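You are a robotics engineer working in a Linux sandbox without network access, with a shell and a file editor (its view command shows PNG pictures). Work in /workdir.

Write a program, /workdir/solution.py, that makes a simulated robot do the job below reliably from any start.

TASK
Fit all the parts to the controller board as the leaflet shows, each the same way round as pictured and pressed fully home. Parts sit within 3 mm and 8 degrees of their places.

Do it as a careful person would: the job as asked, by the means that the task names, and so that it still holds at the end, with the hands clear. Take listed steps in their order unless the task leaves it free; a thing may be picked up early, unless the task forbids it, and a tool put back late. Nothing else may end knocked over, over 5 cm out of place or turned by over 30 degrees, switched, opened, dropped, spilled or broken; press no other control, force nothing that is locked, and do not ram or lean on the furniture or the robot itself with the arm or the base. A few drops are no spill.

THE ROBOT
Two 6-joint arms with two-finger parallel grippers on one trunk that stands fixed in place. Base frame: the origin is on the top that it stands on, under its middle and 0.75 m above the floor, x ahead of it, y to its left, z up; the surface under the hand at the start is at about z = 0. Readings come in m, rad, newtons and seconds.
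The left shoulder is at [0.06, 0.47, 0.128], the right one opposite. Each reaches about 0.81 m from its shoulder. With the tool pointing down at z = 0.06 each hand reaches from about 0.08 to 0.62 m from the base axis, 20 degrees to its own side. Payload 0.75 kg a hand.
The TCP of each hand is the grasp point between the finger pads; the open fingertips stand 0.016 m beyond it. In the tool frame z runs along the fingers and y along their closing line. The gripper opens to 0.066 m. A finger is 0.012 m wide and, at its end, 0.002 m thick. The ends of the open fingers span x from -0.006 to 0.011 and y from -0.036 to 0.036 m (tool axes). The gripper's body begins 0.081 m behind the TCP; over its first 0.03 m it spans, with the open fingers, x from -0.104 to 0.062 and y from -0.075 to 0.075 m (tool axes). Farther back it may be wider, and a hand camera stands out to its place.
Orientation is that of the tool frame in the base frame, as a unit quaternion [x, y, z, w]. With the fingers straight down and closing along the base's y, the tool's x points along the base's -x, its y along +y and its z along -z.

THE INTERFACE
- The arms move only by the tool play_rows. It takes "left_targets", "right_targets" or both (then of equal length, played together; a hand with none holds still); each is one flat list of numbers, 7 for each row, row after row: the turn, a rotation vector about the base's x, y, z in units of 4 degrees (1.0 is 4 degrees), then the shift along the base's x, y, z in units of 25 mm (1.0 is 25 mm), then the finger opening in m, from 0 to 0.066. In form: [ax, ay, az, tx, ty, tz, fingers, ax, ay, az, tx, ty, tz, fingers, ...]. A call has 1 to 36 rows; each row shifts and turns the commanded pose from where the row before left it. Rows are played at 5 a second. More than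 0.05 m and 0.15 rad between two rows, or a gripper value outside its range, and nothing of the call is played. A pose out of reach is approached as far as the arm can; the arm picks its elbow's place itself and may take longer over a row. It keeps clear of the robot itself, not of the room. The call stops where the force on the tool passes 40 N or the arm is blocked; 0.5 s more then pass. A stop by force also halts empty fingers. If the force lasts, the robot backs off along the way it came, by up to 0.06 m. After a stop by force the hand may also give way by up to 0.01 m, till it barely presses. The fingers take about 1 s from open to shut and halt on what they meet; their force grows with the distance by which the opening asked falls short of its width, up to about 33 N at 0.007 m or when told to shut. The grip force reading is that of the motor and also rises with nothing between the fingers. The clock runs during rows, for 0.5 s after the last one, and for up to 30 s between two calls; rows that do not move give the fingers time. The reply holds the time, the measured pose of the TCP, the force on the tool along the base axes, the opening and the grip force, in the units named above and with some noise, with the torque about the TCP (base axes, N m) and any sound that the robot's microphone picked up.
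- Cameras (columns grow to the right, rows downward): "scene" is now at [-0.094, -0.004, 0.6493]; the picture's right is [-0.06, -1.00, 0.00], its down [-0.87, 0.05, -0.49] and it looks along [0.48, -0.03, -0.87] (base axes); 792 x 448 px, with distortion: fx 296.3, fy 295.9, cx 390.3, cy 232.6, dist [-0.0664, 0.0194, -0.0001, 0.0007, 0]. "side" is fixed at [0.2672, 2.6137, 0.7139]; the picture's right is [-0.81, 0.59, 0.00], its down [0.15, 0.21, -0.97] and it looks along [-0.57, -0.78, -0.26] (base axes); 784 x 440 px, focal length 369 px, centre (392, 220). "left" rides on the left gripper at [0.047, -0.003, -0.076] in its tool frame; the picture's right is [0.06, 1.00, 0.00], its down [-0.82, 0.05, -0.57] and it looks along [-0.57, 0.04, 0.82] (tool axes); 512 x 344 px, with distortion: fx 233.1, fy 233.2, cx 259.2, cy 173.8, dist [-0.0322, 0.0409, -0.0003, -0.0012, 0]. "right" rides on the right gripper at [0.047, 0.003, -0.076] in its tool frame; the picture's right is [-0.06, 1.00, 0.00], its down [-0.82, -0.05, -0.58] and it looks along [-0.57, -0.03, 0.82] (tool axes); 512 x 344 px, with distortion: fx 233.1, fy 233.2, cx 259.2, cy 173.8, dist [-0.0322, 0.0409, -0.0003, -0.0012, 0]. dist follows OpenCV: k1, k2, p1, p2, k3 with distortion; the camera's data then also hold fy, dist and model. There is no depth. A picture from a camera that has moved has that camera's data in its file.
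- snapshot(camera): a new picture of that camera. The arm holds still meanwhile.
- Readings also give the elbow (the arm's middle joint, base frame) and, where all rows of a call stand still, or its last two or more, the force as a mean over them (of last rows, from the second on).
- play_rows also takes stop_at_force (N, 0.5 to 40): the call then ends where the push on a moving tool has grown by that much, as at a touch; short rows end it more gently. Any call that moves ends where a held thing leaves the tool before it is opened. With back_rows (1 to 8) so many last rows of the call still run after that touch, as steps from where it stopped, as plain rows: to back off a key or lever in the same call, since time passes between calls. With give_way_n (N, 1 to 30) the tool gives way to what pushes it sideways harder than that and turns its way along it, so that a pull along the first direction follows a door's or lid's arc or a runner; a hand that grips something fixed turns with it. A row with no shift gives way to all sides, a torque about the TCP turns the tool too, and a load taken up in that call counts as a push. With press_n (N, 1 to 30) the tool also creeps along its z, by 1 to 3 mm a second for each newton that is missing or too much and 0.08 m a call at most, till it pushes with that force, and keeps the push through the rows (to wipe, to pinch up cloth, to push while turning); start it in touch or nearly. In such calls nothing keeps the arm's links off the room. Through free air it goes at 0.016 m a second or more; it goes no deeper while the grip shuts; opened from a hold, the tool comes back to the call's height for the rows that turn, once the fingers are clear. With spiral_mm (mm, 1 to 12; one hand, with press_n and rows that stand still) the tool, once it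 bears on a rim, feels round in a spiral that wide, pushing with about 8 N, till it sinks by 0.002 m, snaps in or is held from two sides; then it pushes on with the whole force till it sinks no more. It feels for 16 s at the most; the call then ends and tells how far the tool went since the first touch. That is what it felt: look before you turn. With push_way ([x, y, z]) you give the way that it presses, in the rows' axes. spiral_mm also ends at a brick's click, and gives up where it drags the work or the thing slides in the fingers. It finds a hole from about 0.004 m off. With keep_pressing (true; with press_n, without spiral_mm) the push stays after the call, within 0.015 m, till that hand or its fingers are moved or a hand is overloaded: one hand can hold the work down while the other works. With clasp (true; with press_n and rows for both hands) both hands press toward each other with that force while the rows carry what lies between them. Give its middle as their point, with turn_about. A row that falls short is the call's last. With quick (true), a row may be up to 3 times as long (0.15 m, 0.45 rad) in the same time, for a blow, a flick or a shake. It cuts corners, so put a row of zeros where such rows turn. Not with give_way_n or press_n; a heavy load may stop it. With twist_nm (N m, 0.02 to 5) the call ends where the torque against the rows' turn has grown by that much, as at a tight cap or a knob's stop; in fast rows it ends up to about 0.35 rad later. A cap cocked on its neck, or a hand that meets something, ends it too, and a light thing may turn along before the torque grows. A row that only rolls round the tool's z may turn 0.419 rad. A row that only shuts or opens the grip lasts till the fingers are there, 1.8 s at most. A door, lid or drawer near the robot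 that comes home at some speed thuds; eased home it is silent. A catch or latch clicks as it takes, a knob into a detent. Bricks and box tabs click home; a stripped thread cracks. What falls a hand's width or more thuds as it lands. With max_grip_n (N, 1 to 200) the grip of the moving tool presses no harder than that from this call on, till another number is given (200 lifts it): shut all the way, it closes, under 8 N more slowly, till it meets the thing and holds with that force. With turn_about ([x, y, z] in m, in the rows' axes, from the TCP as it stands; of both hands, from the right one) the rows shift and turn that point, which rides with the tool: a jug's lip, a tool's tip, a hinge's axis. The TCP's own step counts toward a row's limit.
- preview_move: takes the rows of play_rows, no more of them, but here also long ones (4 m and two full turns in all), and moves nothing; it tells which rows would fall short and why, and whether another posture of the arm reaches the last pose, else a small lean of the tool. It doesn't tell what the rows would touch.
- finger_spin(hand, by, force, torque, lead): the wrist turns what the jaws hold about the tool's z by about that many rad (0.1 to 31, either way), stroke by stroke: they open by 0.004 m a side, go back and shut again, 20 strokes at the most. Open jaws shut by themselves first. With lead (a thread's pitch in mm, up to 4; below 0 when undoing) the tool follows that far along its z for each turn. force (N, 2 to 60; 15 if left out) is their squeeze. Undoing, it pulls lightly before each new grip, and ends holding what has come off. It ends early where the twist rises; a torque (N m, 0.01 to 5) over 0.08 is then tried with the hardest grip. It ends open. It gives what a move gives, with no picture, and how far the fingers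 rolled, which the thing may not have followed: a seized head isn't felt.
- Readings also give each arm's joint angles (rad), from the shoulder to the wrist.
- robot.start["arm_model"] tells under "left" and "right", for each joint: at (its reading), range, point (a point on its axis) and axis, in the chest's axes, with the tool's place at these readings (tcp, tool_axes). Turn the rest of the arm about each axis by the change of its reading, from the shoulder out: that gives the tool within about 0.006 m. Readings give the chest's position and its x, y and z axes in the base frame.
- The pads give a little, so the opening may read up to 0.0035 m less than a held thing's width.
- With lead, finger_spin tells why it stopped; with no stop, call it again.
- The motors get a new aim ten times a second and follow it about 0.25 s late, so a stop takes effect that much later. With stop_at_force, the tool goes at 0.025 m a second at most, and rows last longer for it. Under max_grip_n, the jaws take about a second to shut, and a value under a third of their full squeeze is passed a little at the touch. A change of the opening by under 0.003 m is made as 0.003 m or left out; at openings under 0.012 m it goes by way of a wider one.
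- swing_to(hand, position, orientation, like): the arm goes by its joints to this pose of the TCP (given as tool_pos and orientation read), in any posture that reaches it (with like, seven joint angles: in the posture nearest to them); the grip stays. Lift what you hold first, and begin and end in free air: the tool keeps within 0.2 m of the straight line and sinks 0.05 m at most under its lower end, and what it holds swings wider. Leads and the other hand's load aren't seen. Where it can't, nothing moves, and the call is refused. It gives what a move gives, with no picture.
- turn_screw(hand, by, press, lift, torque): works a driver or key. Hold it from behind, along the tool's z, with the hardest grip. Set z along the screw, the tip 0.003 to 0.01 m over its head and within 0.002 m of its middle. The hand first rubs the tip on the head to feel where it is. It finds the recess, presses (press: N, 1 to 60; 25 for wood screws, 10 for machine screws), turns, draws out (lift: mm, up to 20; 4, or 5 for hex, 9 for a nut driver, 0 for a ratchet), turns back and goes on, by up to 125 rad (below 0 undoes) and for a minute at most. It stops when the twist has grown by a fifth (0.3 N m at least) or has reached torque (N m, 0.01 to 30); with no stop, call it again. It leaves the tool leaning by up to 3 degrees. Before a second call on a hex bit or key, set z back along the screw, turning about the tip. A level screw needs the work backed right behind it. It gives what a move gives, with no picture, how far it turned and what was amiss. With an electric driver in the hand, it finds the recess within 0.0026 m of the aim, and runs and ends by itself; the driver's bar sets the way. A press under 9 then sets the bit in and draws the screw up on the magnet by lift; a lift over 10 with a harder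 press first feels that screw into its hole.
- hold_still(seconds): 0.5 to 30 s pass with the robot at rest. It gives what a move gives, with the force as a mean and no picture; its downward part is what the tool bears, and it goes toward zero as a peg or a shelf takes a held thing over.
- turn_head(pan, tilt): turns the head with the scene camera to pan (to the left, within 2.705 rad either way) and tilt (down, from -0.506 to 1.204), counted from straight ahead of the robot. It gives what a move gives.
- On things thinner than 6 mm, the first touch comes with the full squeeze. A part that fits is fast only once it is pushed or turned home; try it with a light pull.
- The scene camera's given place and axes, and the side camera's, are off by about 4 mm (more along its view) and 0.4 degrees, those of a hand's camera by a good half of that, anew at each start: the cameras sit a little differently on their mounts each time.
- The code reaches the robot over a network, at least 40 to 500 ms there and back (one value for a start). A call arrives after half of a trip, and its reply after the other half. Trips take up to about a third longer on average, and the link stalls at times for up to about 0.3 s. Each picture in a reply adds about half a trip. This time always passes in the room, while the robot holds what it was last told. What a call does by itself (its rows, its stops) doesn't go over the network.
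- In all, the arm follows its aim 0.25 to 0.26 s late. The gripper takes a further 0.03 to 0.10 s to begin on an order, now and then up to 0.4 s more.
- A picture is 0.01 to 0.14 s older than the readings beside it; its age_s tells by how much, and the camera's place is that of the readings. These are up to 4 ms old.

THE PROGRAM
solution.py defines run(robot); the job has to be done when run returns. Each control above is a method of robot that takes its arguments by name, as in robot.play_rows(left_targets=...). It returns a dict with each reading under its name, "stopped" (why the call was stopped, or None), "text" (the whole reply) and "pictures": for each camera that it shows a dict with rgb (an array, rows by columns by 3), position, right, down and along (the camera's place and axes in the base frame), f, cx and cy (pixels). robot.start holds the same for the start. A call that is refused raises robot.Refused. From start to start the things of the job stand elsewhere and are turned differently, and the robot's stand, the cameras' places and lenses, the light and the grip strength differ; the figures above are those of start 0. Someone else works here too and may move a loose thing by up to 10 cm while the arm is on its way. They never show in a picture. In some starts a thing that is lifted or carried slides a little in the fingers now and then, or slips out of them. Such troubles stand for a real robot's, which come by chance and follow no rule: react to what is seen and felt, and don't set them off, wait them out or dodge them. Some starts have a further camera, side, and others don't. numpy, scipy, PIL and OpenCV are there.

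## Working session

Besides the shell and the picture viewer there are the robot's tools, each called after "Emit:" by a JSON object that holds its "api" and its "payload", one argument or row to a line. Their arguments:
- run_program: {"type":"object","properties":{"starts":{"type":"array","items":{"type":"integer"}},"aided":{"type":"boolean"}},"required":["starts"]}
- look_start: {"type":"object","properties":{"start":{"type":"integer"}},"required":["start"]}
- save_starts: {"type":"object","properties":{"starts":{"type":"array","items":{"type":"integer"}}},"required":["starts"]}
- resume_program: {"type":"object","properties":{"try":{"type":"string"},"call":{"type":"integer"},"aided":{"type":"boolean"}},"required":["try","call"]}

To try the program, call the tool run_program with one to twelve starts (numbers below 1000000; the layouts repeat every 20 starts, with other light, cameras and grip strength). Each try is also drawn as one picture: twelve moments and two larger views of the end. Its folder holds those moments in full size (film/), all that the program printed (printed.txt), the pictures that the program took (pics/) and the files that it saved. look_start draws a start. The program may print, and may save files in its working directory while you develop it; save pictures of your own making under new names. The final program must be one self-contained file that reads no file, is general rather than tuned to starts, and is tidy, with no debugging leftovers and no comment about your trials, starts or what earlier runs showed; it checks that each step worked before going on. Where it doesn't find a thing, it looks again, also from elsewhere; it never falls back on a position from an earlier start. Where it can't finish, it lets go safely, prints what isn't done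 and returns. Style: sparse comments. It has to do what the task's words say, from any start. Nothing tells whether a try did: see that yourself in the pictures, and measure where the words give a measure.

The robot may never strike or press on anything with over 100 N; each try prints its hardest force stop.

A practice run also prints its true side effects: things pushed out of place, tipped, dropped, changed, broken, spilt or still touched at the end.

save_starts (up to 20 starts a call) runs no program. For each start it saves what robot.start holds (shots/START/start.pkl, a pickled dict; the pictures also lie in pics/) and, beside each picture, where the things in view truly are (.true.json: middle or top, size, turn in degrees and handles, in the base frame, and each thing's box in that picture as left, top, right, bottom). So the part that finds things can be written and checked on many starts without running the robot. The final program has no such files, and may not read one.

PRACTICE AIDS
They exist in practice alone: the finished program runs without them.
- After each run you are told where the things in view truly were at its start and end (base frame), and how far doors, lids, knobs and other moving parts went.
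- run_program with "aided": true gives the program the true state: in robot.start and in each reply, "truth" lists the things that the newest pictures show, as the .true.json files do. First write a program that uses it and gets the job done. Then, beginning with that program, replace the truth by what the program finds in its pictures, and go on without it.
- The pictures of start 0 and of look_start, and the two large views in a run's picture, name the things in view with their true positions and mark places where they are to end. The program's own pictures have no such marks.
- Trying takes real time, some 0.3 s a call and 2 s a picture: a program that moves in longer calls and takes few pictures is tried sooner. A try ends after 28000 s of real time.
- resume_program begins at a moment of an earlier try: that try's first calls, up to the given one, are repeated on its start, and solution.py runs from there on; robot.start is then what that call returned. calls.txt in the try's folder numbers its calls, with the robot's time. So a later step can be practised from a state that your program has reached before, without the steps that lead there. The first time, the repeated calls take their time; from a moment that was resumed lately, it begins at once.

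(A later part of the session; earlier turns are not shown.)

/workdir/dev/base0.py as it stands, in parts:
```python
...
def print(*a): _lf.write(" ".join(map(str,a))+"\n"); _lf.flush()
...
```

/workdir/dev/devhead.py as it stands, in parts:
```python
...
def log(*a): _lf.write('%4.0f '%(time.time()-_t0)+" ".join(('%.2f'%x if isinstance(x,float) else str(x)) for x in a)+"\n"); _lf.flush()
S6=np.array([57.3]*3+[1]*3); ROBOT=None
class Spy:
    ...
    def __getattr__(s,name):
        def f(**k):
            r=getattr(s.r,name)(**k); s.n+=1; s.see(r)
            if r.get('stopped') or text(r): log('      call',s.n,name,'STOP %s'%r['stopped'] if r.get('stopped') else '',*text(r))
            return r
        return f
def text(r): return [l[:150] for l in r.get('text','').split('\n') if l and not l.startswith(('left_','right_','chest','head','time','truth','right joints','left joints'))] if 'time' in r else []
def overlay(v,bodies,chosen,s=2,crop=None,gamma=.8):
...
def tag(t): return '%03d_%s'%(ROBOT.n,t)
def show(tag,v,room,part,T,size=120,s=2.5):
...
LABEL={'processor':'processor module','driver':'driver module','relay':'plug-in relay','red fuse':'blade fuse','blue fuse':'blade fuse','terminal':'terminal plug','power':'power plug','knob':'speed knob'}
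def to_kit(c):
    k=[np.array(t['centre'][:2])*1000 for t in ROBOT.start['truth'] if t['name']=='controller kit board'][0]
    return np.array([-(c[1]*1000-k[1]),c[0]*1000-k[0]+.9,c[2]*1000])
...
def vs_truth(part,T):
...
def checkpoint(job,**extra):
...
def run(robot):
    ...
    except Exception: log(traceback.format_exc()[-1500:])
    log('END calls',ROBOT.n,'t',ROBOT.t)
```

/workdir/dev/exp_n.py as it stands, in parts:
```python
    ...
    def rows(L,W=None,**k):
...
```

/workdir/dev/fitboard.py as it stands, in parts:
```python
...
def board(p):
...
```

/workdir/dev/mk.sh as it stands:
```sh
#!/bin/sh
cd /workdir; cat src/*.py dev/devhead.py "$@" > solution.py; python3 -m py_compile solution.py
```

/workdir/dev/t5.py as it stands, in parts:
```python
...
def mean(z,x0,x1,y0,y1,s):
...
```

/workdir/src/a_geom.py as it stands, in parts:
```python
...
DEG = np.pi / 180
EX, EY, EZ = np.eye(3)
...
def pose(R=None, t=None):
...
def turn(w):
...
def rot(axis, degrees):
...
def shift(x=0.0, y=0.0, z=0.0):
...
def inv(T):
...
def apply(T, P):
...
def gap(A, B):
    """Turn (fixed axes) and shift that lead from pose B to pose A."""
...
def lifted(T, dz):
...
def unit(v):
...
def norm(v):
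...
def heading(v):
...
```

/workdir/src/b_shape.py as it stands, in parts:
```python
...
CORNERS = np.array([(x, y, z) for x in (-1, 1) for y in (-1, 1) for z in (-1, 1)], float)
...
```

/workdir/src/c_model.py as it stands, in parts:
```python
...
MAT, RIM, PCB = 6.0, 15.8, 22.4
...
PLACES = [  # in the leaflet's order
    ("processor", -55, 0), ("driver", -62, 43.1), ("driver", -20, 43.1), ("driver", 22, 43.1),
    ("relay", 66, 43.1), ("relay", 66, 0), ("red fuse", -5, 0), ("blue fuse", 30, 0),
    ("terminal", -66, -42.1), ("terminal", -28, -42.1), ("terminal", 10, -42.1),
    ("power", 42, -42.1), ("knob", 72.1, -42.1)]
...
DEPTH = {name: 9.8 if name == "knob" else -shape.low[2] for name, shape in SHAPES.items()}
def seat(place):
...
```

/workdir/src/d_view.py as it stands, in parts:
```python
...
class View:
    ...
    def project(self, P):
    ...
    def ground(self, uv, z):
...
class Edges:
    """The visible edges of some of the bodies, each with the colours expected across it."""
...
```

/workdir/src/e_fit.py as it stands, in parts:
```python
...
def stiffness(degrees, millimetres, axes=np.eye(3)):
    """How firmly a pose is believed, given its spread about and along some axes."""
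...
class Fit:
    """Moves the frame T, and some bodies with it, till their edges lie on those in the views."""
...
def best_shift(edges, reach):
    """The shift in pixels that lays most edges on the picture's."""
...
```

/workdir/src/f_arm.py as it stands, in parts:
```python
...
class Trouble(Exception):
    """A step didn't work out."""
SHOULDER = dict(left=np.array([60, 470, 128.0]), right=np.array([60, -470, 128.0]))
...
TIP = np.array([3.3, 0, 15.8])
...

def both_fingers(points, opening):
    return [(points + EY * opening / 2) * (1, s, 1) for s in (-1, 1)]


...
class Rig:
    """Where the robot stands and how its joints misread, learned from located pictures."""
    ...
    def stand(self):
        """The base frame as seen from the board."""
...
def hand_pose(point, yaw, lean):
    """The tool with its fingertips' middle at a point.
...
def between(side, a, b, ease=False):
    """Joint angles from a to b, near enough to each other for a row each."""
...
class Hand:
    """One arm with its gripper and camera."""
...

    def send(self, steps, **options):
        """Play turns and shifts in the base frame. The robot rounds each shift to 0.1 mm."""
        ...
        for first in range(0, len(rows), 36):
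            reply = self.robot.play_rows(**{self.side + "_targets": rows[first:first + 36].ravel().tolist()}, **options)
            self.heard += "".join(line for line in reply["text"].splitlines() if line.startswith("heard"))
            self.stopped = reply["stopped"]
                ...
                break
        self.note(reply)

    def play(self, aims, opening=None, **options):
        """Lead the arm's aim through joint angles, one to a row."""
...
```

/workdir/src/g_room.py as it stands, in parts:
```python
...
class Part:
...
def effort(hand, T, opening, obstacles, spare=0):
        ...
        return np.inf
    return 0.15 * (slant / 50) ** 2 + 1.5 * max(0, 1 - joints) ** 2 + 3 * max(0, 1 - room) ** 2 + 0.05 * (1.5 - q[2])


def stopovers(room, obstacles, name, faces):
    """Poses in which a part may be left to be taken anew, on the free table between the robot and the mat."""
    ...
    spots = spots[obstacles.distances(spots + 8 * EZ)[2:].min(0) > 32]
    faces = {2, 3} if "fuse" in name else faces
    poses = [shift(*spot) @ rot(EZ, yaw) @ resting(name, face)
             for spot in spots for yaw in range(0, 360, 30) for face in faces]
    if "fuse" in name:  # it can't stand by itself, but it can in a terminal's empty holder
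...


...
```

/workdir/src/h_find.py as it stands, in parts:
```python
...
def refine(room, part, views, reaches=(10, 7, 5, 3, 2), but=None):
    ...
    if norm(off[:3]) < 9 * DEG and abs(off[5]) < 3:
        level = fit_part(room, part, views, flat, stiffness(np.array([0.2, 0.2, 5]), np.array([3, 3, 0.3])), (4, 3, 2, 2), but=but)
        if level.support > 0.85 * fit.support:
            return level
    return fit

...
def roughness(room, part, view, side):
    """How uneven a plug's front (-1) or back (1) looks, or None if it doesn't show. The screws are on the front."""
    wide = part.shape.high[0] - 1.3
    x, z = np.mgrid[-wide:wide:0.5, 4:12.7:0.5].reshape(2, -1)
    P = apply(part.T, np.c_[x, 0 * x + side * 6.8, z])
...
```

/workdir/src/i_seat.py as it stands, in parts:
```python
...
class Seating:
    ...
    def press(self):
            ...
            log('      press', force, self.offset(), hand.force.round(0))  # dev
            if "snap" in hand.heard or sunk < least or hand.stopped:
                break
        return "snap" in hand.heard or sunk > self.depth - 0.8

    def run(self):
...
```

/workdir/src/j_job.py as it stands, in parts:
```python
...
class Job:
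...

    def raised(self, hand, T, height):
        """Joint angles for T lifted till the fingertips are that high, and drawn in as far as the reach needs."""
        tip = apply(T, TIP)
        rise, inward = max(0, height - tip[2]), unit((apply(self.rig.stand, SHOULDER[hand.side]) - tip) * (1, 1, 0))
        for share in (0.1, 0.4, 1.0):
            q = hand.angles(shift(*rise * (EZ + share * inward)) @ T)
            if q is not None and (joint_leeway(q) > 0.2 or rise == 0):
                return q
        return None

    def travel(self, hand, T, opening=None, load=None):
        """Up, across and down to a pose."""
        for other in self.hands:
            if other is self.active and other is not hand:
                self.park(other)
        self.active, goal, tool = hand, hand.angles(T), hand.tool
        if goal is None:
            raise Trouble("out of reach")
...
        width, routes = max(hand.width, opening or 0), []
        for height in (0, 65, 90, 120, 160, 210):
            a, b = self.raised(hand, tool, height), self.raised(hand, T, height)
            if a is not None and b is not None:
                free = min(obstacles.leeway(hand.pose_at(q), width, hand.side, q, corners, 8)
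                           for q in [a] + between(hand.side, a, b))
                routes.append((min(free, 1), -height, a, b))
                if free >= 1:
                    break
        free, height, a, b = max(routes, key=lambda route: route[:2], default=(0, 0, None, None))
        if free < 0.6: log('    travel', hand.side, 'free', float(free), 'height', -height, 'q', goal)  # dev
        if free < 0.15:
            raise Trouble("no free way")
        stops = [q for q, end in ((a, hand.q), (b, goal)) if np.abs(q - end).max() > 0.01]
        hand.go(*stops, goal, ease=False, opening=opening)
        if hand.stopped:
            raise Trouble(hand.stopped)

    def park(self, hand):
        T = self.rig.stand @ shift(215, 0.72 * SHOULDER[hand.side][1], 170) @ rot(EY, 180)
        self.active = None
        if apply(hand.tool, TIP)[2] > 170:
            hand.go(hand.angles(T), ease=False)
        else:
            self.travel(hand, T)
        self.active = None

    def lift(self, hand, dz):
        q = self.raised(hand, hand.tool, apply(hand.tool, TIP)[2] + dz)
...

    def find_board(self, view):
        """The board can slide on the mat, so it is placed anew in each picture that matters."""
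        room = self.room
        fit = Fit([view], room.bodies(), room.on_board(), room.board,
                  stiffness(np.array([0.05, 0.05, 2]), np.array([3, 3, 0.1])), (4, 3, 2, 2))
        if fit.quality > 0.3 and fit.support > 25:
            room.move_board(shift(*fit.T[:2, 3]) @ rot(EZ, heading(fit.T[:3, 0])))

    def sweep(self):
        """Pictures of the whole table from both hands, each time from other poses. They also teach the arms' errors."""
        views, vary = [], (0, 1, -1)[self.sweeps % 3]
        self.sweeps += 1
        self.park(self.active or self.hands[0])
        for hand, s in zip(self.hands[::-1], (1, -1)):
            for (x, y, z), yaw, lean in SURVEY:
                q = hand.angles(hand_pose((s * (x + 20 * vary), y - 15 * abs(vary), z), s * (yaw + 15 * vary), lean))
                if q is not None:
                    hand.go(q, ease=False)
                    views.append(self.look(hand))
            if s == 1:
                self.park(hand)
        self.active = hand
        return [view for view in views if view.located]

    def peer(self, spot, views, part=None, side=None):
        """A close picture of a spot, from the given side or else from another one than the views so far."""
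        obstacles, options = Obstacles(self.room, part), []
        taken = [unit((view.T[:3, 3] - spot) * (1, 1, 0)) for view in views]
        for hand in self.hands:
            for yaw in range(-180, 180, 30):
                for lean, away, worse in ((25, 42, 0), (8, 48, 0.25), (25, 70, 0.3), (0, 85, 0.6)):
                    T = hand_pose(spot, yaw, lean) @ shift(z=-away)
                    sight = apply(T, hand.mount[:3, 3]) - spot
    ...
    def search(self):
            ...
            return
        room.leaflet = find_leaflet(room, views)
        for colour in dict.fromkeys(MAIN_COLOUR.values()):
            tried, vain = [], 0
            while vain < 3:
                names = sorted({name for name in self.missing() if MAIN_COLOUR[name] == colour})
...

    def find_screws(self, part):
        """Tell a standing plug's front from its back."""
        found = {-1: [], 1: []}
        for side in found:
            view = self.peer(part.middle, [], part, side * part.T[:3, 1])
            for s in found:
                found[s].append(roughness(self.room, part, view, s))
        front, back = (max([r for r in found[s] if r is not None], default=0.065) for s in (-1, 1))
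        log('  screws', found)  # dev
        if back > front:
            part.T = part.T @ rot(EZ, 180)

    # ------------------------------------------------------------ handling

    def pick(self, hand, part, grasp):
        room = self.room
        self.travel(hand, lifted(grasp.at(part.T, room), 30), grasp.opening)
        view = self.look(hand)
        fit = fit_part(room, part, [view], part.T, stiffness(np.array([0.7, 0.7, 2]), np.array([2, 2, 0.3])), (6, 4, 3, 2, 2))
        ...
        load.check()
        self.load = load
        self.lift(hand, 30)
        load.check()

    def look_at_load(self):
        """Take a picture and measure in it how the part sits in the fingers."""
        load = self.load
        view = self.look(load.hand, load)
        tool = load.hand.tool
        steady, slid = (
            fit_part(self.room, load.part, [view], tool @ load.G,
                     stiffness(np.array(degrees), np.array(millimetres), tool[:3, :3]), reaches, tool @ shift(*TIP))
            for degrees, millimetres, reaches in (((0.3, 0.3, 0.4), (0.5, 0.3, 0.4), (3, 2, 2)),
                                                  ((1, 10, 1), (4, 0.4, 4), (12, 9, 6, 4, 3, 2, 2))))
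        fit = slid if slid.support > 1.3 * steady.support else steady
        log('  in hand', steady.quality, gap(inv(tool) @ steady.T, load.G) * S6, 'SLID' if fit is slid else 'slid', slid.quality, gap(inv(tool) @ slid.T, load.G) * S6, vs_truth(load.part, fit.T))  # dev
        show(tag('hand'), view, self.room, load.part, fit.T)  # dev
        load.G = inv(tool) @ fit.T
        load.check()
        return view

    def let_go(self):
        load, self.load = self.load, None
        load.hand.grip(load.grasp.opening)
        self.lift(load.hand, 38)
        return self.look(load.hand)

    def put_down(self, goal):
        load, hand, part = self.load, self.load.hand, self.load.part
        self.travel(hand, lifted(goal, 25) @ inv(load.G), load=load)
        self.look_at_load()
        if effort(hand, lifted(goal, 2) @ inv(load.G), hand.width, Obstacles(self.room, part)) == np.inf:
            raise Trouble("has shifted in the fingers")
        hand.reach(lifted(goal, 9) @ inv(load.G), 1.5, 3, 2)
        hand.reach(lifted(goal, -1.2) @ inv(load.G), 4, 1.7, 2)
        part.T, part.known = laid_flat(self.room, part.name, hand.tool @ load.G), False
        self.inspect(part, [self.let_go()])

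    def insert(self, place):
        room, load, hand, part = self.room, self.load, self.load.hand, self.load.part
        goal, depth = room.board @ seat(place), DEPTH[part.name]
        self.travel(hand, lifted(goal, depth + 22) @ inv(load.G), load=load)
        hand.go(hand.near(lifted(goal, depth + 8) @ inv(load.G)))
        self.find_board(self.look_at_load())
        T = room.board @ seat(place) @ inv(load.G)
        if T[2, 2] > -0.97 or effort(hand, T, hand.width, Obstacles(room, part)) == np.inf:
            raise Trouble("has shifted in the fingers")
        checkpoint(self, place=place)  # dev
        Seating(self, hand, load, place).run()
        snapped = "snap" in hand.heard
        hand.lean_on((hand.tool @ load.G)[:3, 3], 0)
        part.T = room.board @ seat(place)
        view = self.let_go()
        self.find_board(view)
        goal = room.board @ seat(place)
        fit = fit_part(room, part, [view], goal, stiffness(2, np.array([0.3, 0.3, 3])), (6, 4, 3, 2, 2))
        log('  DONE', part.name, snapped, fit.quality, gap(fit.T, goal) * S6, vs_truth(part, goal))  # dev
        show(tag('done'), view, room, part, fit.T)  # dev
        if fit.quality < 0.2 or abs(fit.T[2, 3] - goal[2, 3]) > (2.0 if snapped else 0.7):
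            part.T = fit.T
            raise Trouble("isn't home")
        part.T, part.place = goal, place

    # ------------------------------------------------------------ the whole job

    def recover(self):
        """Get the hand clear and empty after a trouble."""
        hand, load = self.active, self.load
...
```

```bash
cd /workdir && for s in 12 9 2; do awk '/ peck/{n++} /touch/{t++} /DONE/{printf "%s:%d ", $3,n-2*t; n=0;t=0} /TROUBLE/{n=0;t=0}' runs/030_start$s/log.txt | cut -c1-400; echo; done; grep -h "in hand" runs/030_start*/log.txt | grep SLID | cut -c1-190 | head -12; grep -h screws runs/030_start{2,9}/log.txt | sed -E 's/([0-9]\.[0-9]{3})[0-9]+/\1/g' | head -14
```

```text
processor:2 driver:1 driver:1 driver:12 relay:2 relay:4 red:1 blue:2 terminal:1 terminal:1 terminal:2 knob:3 ['power::0 

processor:1 driver:2 driver:3 driver:1 relay:6 relay:2 red:1 terminal:1 terminal:2 terminal:1 terminal:1 knob:1 

processor:1 processor:31 driver:33 driver:1 driver:1 relay:1 red:1 blue:1 terminal:1 terminal:1 terminal:1 knob:1 ['processor::0 

 521   in hand 0.10 [-0.   0.   0.   0.5 -0.3  0.1] SLID 0.48 [ 0.5 -1.3 -0.9  0.4  2.8  4.8] | err [-0.7  1.2  1.5] yaw 1/0 tilt 2/3
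1663   in hand 0.37 [ 0.1 -0.1 -0.  -0.5  0.  -0.4] SLID 0.75 [  0.8 -14.8  -0.1  -0.5   0.2  -2.1] | err [ 0.1 -0.8 -0.3] yaw 90/91 tilt 15/16
1800   in hand 0.30 [ 0.1 -0.1 -0.4  0.4 -0.   0.6] SLID 0.60 [-0.1  2.9 -0.4  0.6 -0.   2.2] | err [-1.  -0.1 -0.5] yaw -30/-30 tilt 99/98
4268   in hand 0.42 [-0.  -0.3  0.1  0.1  0.   0.5] SLID 0.66 [-0.6 11.1 -0.1  1.3  0.1 -0.7] | err [-0.4 -1.  -0.4] yaw 120/120 tilt 12/12
4719   in hand 0.20 [ 0.1 -0.1 -0.3 -0.9 -0.1  0. ] SLID 0.25 [-0.3 18.6  1.   3.5  0.3  2.9] | err [-0.2  0.4  0.8] yaw -1/0 tilt 19/3
4727   in hand 0.32 [-0.1 -0.2  0.2 -0.2 -0.1  0.2] SLID 0.55 [ -1.3 -13.9  -0.1  -2.2   0.3  -1.5] | err [-0.9 -2.4  3.1] yaw -149/-148 tilt 14/18
6393   in hand 0.12 [ 0.  -0.   0.   0.1  0.1  0. ] SLID 0.44 [ -0.5 -31.1   1.    0.9   0.1   1.5] | err [-7.9  5.8 -3.4] yaw -150/-150 tilt 58/106
6676   in hand 0.24 [ 0. -0. -0. -0. -0.  0.] SLID 0.47 [-0.2 -1.5  0.4 -6.4  0.   3.2] | err [-3.4 -0.4 -1.2] yaw 179/-180 tilt 2/3
 458   in hand 0.17 [-0.1 -0.  -0.1  1.2 -0.2  0. ] SLID 0.36 [ 0.5  2.5 -0.8  0.5  0.6  5.5] | err [-1.   2.3  1.5] yaw -89/-90 tilt 3/3
 466   in hand 0.30 [ 0.   0.1 -0.1 -0.4  0.1  0.4] SLID 0.54 [-0.5 -4.3 -0.  -0.9  2.7  1.8] | err [-1.6 -0.5  0.1] yaw 90/89 tilt 4/4
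1457   in hand 0.12 [ 0.  -0.  -0.2 -0.1 -0.1 -0.2] SLID 0.14 [-0.4 13.   0.8  3.4 -0.  -1. ] | err [  2.8   1.3 -13.8] yaw -80/-80 tilt 36/95
1464   in hand 0.02 [-0.  -0.   0.   0.4 -0.1  0.1] SLID 0.08 [ 0.3 23.6 -0.9  1.8 -0.2  0.9] | err [ 0.9 -7.1 -8.8] yaw -150/-149 tilt 24/59
6892   screws {-1: [0.217, None], 1: [None, 0.115]}
7029   screws {-1: [0.246, None], 1: [None, 0.087]}
7219   screws {-1: [0.245, None], 1: [None, 0.079]}
7396   screws {-1: [0.077, None], 1: [None, 0.182]}
7556   screws {-1: [0.110, None], 1: [None, 0.165]}
11027   screws {-1: [0.213, None], 1: [None, 0.026]}
11265   screws {-1: [0.226, None], 1: [None, 0.031]}
11533   screws {-1: [0.213, None], 1: [None, 0.266]}
11599   screws {-1: [0.031, None], 1: [None, 0.294]}
12297   screws {-1: [0.043, None], 1: [None, 0.186]}
```

```bash
cd /workdir && export OMP_NUM_THREADS=1 && python3 - <<'E'
import re
def sub(s,a,b,n=1):
    assert s.count(a)>=1,a
    return s.replace(a,b)
def cut(s,a,b,new):
    i=s.index(a); j=s.index(b,i) if b else len(s); return s[:i]+new+s[j:]
s=open('src/j_job.py').read()
s=cut(s,'    def raised(self','    def park(self','''    def raised(self, hand, T, height):
        """Joint angles for T lifted till the fingertips are that high, shifted and straightened as far as need be."""
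        tip = apply(T, TIP)
        rise, inward = height - tip[2], unit((apply(self.rig.stand, SHOULDER[hand.side]) - tip) * (1, 1, 0))
        if rise <= 0:
            return hand.angles(T)
        plumb = np.cross(T[:3, 2], -EZ)
        for straighten, share in ((0, 0.1), (0, 0.4), (0.3, 0.1), (0, 1.0), (0.6, 0.1), (0.6, 0.6), (1, 0), (1, 1.0)):
            q = hand.angles(pose(turn(straighten * plumb) @ T[:3, :3], tip + rise * (EZ + share * inward)) @ shift(*-TIP))
            if q is not None and joint_leeway(q) > 0.2:
                return q
        return None

    def travel(self, hand, T, opening=None, load=None):
        """Up, across and down to a pose."""
        if self.active not in (None, hand):
            self.park(self.active)
        self.active, goal = hand, hand.angles(T)
        if goal is None:
            raise Trouble("out of reach")
        obstacles = Obstacles(self.room, load and load.part)
        corners = load and apply(load.G, load.part.shape.centre + load.part.shape.size / 2 * CORNERS)
        width, routes = max(hand.width, opening or 0), []

        def leeway(qs, spare):
            return min((obstacles.leeway(hand.pose_at(q), width, hand.side, q, corners, spare) for q in qs), default=1)

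        for height in (0, 65, 90, 120, 160, 210):
            a, b = self.raised(hand, hand.tool, height), self.raised(hand, T, height)
            if a is not None and b is not None:
                ends = between(hand.side, hand.q, a)[:-1] + between(hand.side, b, goal)[:-1]
                routes.append((min(leeway([a] + between(hand.side, a, b), 8), 2 * leeway(ends, 0), 1), -height, a, b))
                if routes[-1][0] == 1:
                    break
        free, height, a, b = max(routes, key=lambda route: route[:2], default=(0, 0, None, None))
        if free < 0.6: log('    travel', hand.side, 'free', float(free), 'height', -height, 'q', goal)  # dev
        if free < 0.15:
            raise Trouble("no free way")
        stops = [q for q, end in ((a, hand.q), (b, goal)) if np.abs(q - end).max() > 0.01]
        hand.go(*stops, goal, ease=False, opening=opening)
        if hand.stopped:
            raise Trouble(hand.stopped)

''')
s=cut(s,'    def park(self','    def lift(self','''    def park(self, hand):
        T = self.rig.stand @ shift(215, 0.72 * SHOULDER[hand.side][1], 170) @ rot(EY, 180)
        if self.sweeps:
            self.travel(hand, T)
        else:
            hand.go(hand.angles(T), ease=False)
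        self.active = None

''')
s=cut(s,'    def find_board(self','    def peer(self','''    def find_board(self, view):
        """The board can slide on the mat, so it is placed anew in each picture that matters."""
        room, prior = self.room, stiffness(np.array([0.05, 0.05, 2]), np.array([3, 3, 0.1]))
        fit = Fit([view], room.bodies(), room.on_board(), room.board, prior, (4, 3, 2, 2))
        edges = Edges(view, room.bodies(), room.on_board(), most=400) if fit.quality < 0.42 else None
        if edges and edges.count > 40:
            uv = view.project(edges.P).mean(0)
            slid = shift(*view.ground(uv + best_shift(edges, 24), PCB) - view.ground(uv, PCB))
            bodies = [(shape, slid @ T if k in room.on_board() else T) for k, (shape, T) in enumerate(room.bodies())]
            far = Fit([view], bodies, room.on_board(), slid @ room.board, prior, (9, 7, 5, 4, 3, 2, 2))
            fit = far if far.support > 1.2 * fit.support else fit
            log('    board search', fit.quality, far.quality, gap(fit.T, room.board) * S6)  # dev
        if fit.quality > 0.3 and fit.support > 25:
            room.move_board(shift(*fit.T[:2, 3]) @ rot(EZ, heading(fit.T[:3, 0])))

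    def sweep(self):
        """Pictures of the whole table from both hands, each time from other poses. They also teach the arms' errors."""
        views, vary = [], (0, 1, -1)[self.sweeps % 3]
        self.park(self.active or self.hands[0])
        for hand, s in zip(self.hands[::-1], (1, -1)):
            self.active = hand
            for (x, y, z), yaw, lean in SURVEY:
                q = hand.angles(hand_pose((s * (x + 20 * vary), y - 15 * abs(vary), z), s * (yaw + 15 * vary), lean))
                if q is not None:
                    hand.go(q, ease=False)
                    views.append(self.look(hand))
            if s == 1:
                self.park(hand)
        self.sweeps += 1
        return [view for view in views if view.located]

''')
s=sub(s,'''        room.leaflet = find_leaflet(room, views)
''','''        room.leaflet = find_leaflet(room, views)
        for view in clear_views(views, room.board[:3, 3], 2):
            self.find_board(view)
''')
s=cut(s,'    def find_screws(self','    # ------------------------------------------------------------ handling','''    def find_screws(self, part):
        """Tell a standing plug's front from its back."""
        views = [self.peer(part.middle, [], part, side * part.T[:3, 1]) for side in (-1, 1)]
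        found = {-1: [], 1: []}
        for view in views:
            fit = fit_part(self.room, part, [view], part.T, stiffness(1, np.array([1.5, 1.5, 0.5])), (5, 3, 2, 2))
            if fit.quality < 0.25:
                raise Trouble("isn't where it was")
            part.T = fit.T
            for side in found:
                found[side].append(roughness(self.room, part, view, side))
        front, back = (max([r for r in found[side] if r is not None], default=0.065) for side in (-1, 1))
        log('  screws %.3f %.3f' % (front, back), vs_truth(part, part.T))  # dev
        for view in views: show(tag('screw%d' % views.index(view)), view, self.room, part, part.T, 70)  # dev
        if back > front:
            part.T = part.T @ rot(EZ, 180)

''')
s=sub(s,'    def pick(self, hand, part, grasp):\n','    def grasp(self, hand, part, grasp):\n')
s=sub(s,'''        self.load = load
        self.lift(hand, 30)
        load.check()
''','''        self.load, part.handled = load, True
''')
s=cut(s,'    def look_at_load(self','    def let_go','''    def look_at_load(self):
        """Take a picture and measure in it how the part sits in the fingers."""
        load = self.load
        view = self.look(load.hand, load)
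        tool = load.hand.tool
        tip = tool @ shift(*TIP)

        def fit_from(swing, degrees, millimetres, reaches):
            prior = stiffness(np.array(degrees), np.array(millimetres), tool[:3, :3])
            return fit_part(self.room, load.part, [view], tip @ rot(EY, swing) @ inv(tip) @ tool @ load.G, prior, reaches, tip)

        fit = steady = fit_from(0, (0.3, 0.3, 0.4), (0.5, 0.3, 0.4), (3, 2, 2))
        for swing in (0, 20, -20, 40, -40):
            if swing == 0 or fit.quality < 0.35:
                slid = fit_from(swing, (1, 10, 1), (4, 0.4, 4), (12, 9, 6, 4, 3, 2, 2))
                fit = slid if slid.support > max(1.3 * steady.support, fit.support) else fit
        log('  in hand', steady.quality, 'SLID' if fit is not steady else '', fit.quality, gap(inv(tool) @ fit.T, load.G) * S6, vs_truth(load.part, fit.T))  # dev
        show(tag('hand'), view, self.room, load.part, fit.T)  # dev
        load.G = inv(tool) @ fit.T
        load.check()
        return view

''')
s=cut(s,'    def put_down(self',None,'''    def put_down(self, goal):
        room, load, hand, part = self.room, self.load, self.load.hand, self.load.part
        self.travel(hand, lifted(goal, 25) @ inv(load.G), load=load)
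        self.look_at_load()
        if effort(hand, lifted(goal, 5) @ inv(load.G), hand.width, Obstacles(room, part)) == np.inf:
            raise Trouble("has shifted in the fingers")
        in_holder = goal[2, 3] == RIM
        hand.reach(lifted(goal, 9) @ inv(load.G), 1.2 if in_holder else 4, 3, 2)
        hand.reach(lifted(goal, -1.2) @ inv(load.G), 4, 1.7, 2)
        part.T, part.known = laid_flat(room, part.name, hand.tool @ load.G), False
        view = self.let_go()
        ways = [part.T] + [part.T @ rot(EZ, 180)] * (part.name == "processor")
        fit = max((refine(room, Part(part.name, T), [view], but=part) for T in ways), key=lambda fit: fit.support)
        log('  put', fit.quality, fit.level, 'moved', gap(fit.T, part.T) * S6, vs_truth(part, fit.T))  # dev
        show(tag('put'), view, room, part, fit.T)  # dev
        if fit.quality > 0.42 and fit.level and not in_holder:
            part.T, part.known = fit.T, True
        else:
            self.inspect(part, [view])

    def insert(self, place):
        room, load, hand, part = self.room, self.load, self.load.hand, self.load.part
        goal, depth = room.board @ seat(place), DEPTH[part.name]
        self.travel(hand, lifted(goal, depth + 22) @ inv(load.G), load=load)
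        hand.go(hand.near(lifted(goal, depth + 8) @ inv(load.G)))
        self.find_board(self.look_at_load())
        tip = inv(load.G) @ shift(*TIP)
        aside = (inv(tip) @ shift(*load.grasp.middle))[0, 3]
        if tip[2, 2] > -np.cos(8 * DEG) or abs(aside) > 4.5 or tip[2, 3] < -0.8:
            raise Trouble("has shifted in the fingers")
        checkpoint(self, place=place)  # dev
        Seating(self, hand, load, place).run()
        self.leave_seated(place)

    def press_home(self, place):
        """Press a part that already stands in its socket; once latched it must not be pulled at."""
        hand, part = self.load.hand, self.load.part
        hand.heard = ""
        for force in (12, 18, 24, 30):
            if "snap" not in hand.heard:
                hand.lean_on(apply(hand.tool, TIP), force)
        self.leave_seated(place)

    def leave_seated(self, place):
        room, hand, part = self.room, self.load.hand, self.load.part
        snapped = "snap" in hand.heard
        hand.lean_on(apply(hand.tool, TIP), 0)
        part.T = room.board @ seat(place)
        view = self.let_go()
        self.find_board(view)
        part.T = room.board @ seat(place)
        fit = fit_part(room, part, [view], part.T, stiffness(2, np.array([0.5, 0.5, 1])), (5, 4, 3, 2, 2))
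        log('  DONE', part.name, snapped, fit.quality, gap(fit.T, part.T) * S6, vs_truth(part, part.T))  # dev
        show(tag('done'), view, room, part, fit.T)  # dev
        if not snapped or fit.quality < 0.25:
            self.inspect(part, [view])
            if not self.in_socket(part, place, 2.5 if snapped else 1.5):
                raise Trouble("isn't home")
        part.T, part.place = room.board @ seat(place), place

    def in_socket(self, part, place, height):
        M = inv(self.room.board @ seat(place)) @ part.T
        return M[2, 2] > 0.985 and (M[0, 0] > 0.985 or part.name == "knob") and norm(M[:2, 3]) < 2 and M[2, 3] < height

    # ------------------------------------------------------------ the whole job

    def recover(self):
        """Get the hand clear and empty after a trouble."""
        hand = self.active
        if hand is None:
            return
        if self.load and hand.width < 1.5:
            self.load = None
        load = self.load
        if not load:
            hand.grip(min(66, max(hand.opening, hand.width + 6)))
        if apply(hand.tool, TIP)[2] < 65:
            self.lift(hand, 35)
        if load:
            load.grasp.width, load.grasp.opening = hand.width, min(66, hand.width + 12)
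            self.look_at_load()
            obstacles, shape = Obstacles(self.room, load.part), load.part.shape
            stops = [(0.4 * (face_down(T) != UPRIGHT), T) for T in stopovers(self.room, obstacles, load.part.name, range(6))]
            for spot in free_spots(self.room, obstacles):  # failing all else, just as it hangs
                T = hand_pose(spot, 0, 0) @ load.G
                stops.append((3, lifted(T, max(0, -apply(T, shape.corners)[..., 2].min()) + 1)))
            costs = [worse + effort(hand, lifted(T, 2) @ inv(load.G), load.grasp.opening, obstacles) for worse, T in stops]
            self.put_down(stops[np.argmin(costs)][1])

    def step(self, place, shunned):
        """Bring a part one grasp nearer to its place."""
        room, name = self.room, place[0]
        if not any(part.name == name and not part.place for part in room.parts):
            self.search()
        loose = [part for part in room.parts if part.name == name and not part.place]
        if not loose:
            raise Trouble("isn't to be found")
        part = min(loose, key=lambda p: 400 * p.troubles - 1000 * p.handled + norm(p.middle[:2] - place[1:]))
        plan = None
        try:
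            if not part.known:
                self.inspect(part)
            if name in ("terminal", "power") and face_down(part.T) == UPRIGHT:
                self.find_screws(part)
            checkpoint(self, place=place)  # dev
            plan = Plan(room, self.hands, part, place, shunned)
            log('PLAN', place, part.middle, 'face', face_down(part.T), 'cost', float(plan.cost), plan.hand.side, plan.grasp.key, None if plan.stopover is None else plan.stopover[:3, 3], 'call', ROBOT.n)  # dev
            if plan.cost == np.inf:
                raise Trouble("can't be grasped")
            self.grasp(plan.hand, part, plan.grasp)
            if plan.grasp.straight and self.in_socket(part, place, DEPTH[name] - 1):
                return self.press_home(place)
            self.lift(plan.hand, 30)
            self.load.check()
            if plan.stopover is None:
                self.insert(place)
            else:
                self.put_down(plan.stopover)
        except Trouble:
            part.known = False
            part.troubles += 1
            if plan and not self.load:
                shunned.append((plan.hand.side, plan.grasp.key))
            raise

    def fit_all(self):
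        """Fit the parts in the leaflet's order and say what is left undone."""
        patience, shaken = 24, False
        for place in PLACES:
            shunned, troubles = [], ["not begun"]
            for _ in range(20):
                if self.fitted(place) or len(troubles) > 8 or not patience:
                    break
                try:
                    if shaken:
                        self.recover()
                    shaken = False
                    self.step(place, shunned)
                except Trouble as trouble:
                    log('TROUBLE', str(trouble)[:90], 'call', ROBOT.n)  # dev
                    troubles.append(trouble)
                    patience, shaken = patience - 1, True
            print(f"{place[0]} at {place[1:]}:", "fitted" if self.fitted(place) else f"NOT fitted ({troubles[-1]})")

    def fitted(self, place):
        return any(part.place == place for part in self.room.parts)

    def finish(self):
        """Put down what is still held and draw the hand back."""
        for _ in range(3):
            try:
                if self.load:
                    self.recover()
                if self.active:
                    self.park(self.active)
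                return
            except Trouble as trouble:
                print("while drawing back:", trouble)
                self.lift(self.active, 40)
''')
open('src/j_job.py','w').write(s)

s=open('src/g_room.py').read()
s=cut(s,'def stopovers(','    faces = {2, 3}','''def free_spots(room, obstacles):
    """Bare bits of table between the robot and the mat."""
    spots = np.array([(room.rig.stand[0, 3] + x, -152, 0) for x in (-170, -75, 0, 75, 170)])
    gaps = obstacles.distances(spots + 8 * EZ)[2:].min(0)
    return spots[gaps >= min(32, gaps.max())]


def stopovers(room, obstacles, name, faces):
    """Poses in which a part may be left to be taken anew."""
''')
s=sub(s,"for spot in spots for yaw in range(0, 360, 30) for face in faces]","for spot in free_spots(room, obstacles) for yaw in range(0, 360, 30) for face in faces]")
s=sub(s,"    return 0.15 * (slant / 50) ** 2 + 1.5 * max(0, 1 - joints) ** 2 + 3 * max(0, 1 - room) ** 2 + 0.05 * (1.5 - q[2])",
"    stretch = 0.25 * max(0, 1.6 - q[2]) ** 2 + 0.5 * max(0, q[2] - 2.2) ** 2\n    return 0.15 * (slant / 50) ** 2 + 1.5 * max(0, 1 - joints) ** 2 + 3 * max(0, 1 - room) ** 2 + stretch")
open('src/g_room.py','w').write(s)

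s=open('src/h_find.py').read()
s=sub(s,'''            return level
    return fit''','''            level.level = True
            return level
    fit.level = False
    return fit''').replace("level = fit_part(room, part, views, flat","lying = fit_part(room, part, views, flat").replace("if level.support","if lying.support").replace("level.level = True\n            return level","lying.level = True\n            return lying")
s=sub(s,"part.shape.high[0] - 1.3","part.shape.high[0] - 1.6"); s=sub(s,"4:12.7:0.5","4:12.2:0.5")
open('src/h_find.py','w').write(s)

s=open('src/i_seat.py').read()
s=sub(s,'''            if "snap" in hand.heard or sunk < least or hand.stopped:
                break
        return "snap" in hand.heard or sunk > self.depth - 0.8
''','''            if "snap" in hand.heard or sunk < least:
                return "snap" in hand.heard
            if hand.stopped or sunk > self.depth + 2:
                break
        raise Trouble("doesn't latch")
''')
open('src/i_seat.py','w').write(s)

s=open('src/f_arm.py').read()
s=sub(s,'''            reply = self.robot.play_rows(**{self.side + "_targets": rows[first:first + 36].ravel().tolist()}, **options)
''','''            try:
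                reply = self.robot.play_rows(**{self.side + "_targets": rows[first:first + 36].ravel().tolist()})
            except self.robot.Refused as refusal:
                raise Trouble(f"the move was refused: {refusal}")
            self.note(reply)
''').replace('''                break
        self.note(reply)
''','''                break
''').replace(", **options)",")").replace(", opening)\n        moved",", opening)\n        moved")
open('src/f_arm.py','w').write(s)

s=open('dev/devhead.py').read()
s=sub(s,"        def f(**k):\n","        def f(**k):\n            if time.time()-_t0>LIMIT: raise SystemError('wall limit')\n")
s=sub(s,"S6=np.array","LIMIT=3000; cv2.setNumThreads(1)\nS6=np.array")
s=sub(s,"'truth','right joints'","'truth','stops so far','stopped in','right joints'")
s=sub(s,"log('END calls',ROBOT.n,'t',ROBOT.t)","log('END calls',ROBOT.n,'t',ROBOT.t,'cpu',time.process_time(),'threads',os.environ.get('OMP_NUM_THREADS'),os.cpu_count(),os.uname()[1])")
s=sub(s,"def to_kit(c):\n","def to_kit(c):\n")
open('dev/devhead.py','w').write(s)
E
grep -n "options" src/f_arm.py; cat > dev/exp_all.py <<'E'
def main(robot):
    job=Job(robot); job.fit_all(); job.finish()
E
cat > dev/t34.py <<'E'
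from lib import *
log=print
def restore(path):
    d=pickle.load(open('/workdir/runs/'+path+'.pkl','rb')); job=Job.__new__(Job); job.rig=Rig(); job.rig.__dict__.update(d['rig']); job.room=Room(job.rig)
    job.room.board,job.room.leaflet=d['board'],d['leaflet']; job.hands=[]
    for p in d['parts']: q=Part(p['name'],p['T']); q.__dict__.update(p); job.room.parts.append(q)
    for s in d['hands']: h=Hand.__new__(Hand); h.__dict__.update(s); h.rig=job.rig; job.hands.append(h)
    job.active={h.side:h for h in job.hands}.get(d['active']); job.sweeps=1; job.load=None; return job,d
def fake(job):
    for h in job.hands:
        def go(*g,h=h,**k): h.q=g[-1]; h.stopped=None; h.width=k.get('opening') or h.width
        h.go=go
if __name__=='__main__':
  import os,random
  random.seed(1); fs=glob.glob('/workdir/runs/030_start12/ck_*.pkl')+[f for f in glob.glob('/workdir/runs/030_start9/ck_*.pkl') if int(f.split('_')[-1][:-4])<620]
  for f in fs:
    job,d=restore(f[14:-4])
    if d['load']: continue
    fake(job); place=d['place']; part=min([p for p in job.room.parts if p.name==place[0] and not p.place],key=lambda p:norm(p.middle[:2]-place[1:])-1000*p.handled)
    pl=Plan(job.room,job.hands,part,place); h=pl.hand
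    try:
        job.travel(h,lifted(pl.grasp.at(part.T,job.room),30),pl.grasp.opening); h.q=h.angles(pl.grasp.at(part.T,job.room)); h.width=pl.grasp.width; L=Load(h,part,pl.grasp); job.lift(h,30)
        goal=pl.stopover if pl.stopover is not None else lifted(seat(place),5); job.travel(h,lifted(goal,25)@inv(L.G),load=L); part.T=goal; job.park(h)
    except Trouble as e: print(f,place,e)
    if place[0]=='power' or pl.cost>3: print(place,part.middle,pl.cost,h.side,pl.grasp.key,goal[:3,3])
E
cd dev && timeout 400 python3 t34.py; hostname
```

```text
Traceback (most recent call last):
  File "/workdir/dev/t34.py", line 23, in <module>
    goal=pl.stopover if pl.stopover is not None else lifted(seat(place),5); job.travel(h,lifted(goal,25)@inv(L.G),load=L); part.T=goal; job.park(h)
                                                                            ~~~~~~~~~~^^^^^^^^^^^^^^^^^^^^^^^^^^^^^^^^^^^
  File "/workdir/src/j_job.py", line 68, in travel
    if free < 0.6: log('    travel', hand.side, 'free', float(free), 'height', -height, 'q', goal)  # dev
                   ^^^
NameError: name 'log' is not defined
bash: hostname: command not found
```

```bash
cd /workdir/dev && export OMP_NUM_THREADS=1 && sed -i '2s/.*/import lib; lib.log=print; lib.S6=np.array([57.3]*3+[1]*3)/' t34.py && timeout 500 python3 t34.py
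```

```text
    travel left free 0.44292144775390624 height 210 q [-1.14  0.53  1.63 -1.08  0.77  1.65]
    travel left free 0.0 height 0 q [-1.61  0.18  2.19  1.12  0.74  1.13]
/workdir/runs/030_start12/ck_784.pkl ('power', 42, -42.1) no free way
('power', 42, -42.1) [214.68 -54.82  11.47] 1.3870377288647657 left (1, -1, -42, 10, 0) [ -45.89 -151.95    7.45]
('driver', -20, 43.1) [-140.13 -152.      7.35] 3.513679344171819 left (2, -1, 0, 10, 0) [-140.13 -146.5     7.81]
```

```bash
cd /workdir/dev && export OMP_NUM_THREADS=1 && cat > t35.py <<'E'
from t34 import *
job,d=restore('030_start12/ck_784'); fake(job); place=d['place']; part=[p for p in job.room.parts if p.name=='power'][0]
pl=Plan(job.room,job.hands,part,place); h=pl.hand; h.q=h.angles(lifted(pl.grasp.at(part.T,job.room),30)); print(h.q); G=inv(pl.grasp.tool); T=lifted(pl.stopover,25)@inv(G); ob=Obstacles(job.room,part)
print(job.rig.stand[:3,3],T)
for z in(0,65,90,120,160):
    a,b=job.raised(h,h.tool,z),job.raised(h,T,z); print(z,a,b)
    if a is not None and b is not None: print(np.array([ob.leeway(h.pose_at(q),15,'left',q,None,8) for q in between('left',a,b)]),apply(h.pose_at((a+b)/2),TIP))
E
python3 t35.py
```

```text
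[-1.13  0.86  1.02 -0.76  0.69  1.02]
[  29.2  -324.87   -0.09] [[   0.37    0.87    0.33  -51.73]
 [   0.64   -0.5     0.58 -162.07]
 [   0.67    0.     -0.74   48.5 ]
 [   0.      0.      0.      1.  ]]
0 [-1.13  0.86  1.02 -0.76  0.69  1.02] [-1.61  0.19  2.18  1.12  0.73  1.13]
[1.38 1.14 1.04 0.47 0.39 0.29 0.28 0.27 0.27 0.27 0.28 0.1  0.   0.   0.   0.13 1.02 1.36 1.84 1.62 1.94] [  65.42 -131.81   -1.99]
65 [-1.13  0.82  1.01 -0.72  0.72  0.98] [-1.61  0.11  2.17  1.04  0.78  1.25]
[2.06 2.14 2.28 2.45 2.67 2.66 2.68 2.54 2.4  1.3  0.5  0.   0.   0.   0.   0.12 1.12 2.1  1.77 1.64 2.03] [  68.17 -134.09   27.31]
90 [-1.12  0.78  1.   -0.68  0.77  0.93] [-1.61  0.05  2.15  0.97  0.82  1.34]
[3.   3.12 3.34 3.65 3.92 3.99 4.15 3.4  2.26 1.17 0.42 0.   0.   0.   0.   0.15 1.21 2.19 1.71 1.68 2.11] [  70.19 -135.66   56.44]
120 [-1.12  0.74  0.97 -0.64  0.82  0.87] [-1.62 -0.01  2.11  0.89  0.89  1.45]
[4.37 4.52 4.75 5.04 5.31 5.43 4.38 3.23 2.1  1.03 0.34 0.   0.   0.   0.   0.26 1.32 2.09 1.67 1.74 2.22] [  72.02 -137.14   91.13]
160 [-1.12  0.71  0.9  -0.59  0.91  0.79] [-1.62 -0.09  2.05  0.81  0.98  1.58]
[6.31 6.5  6.74 6.41 5.86 5.31 4.19 3.05 1.92 0.89 0.25 0.   0.   0.   0.   0.4  1.45 1.98 1.64 1.84 2.36] [  73.72 -138.39  136.95]
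```

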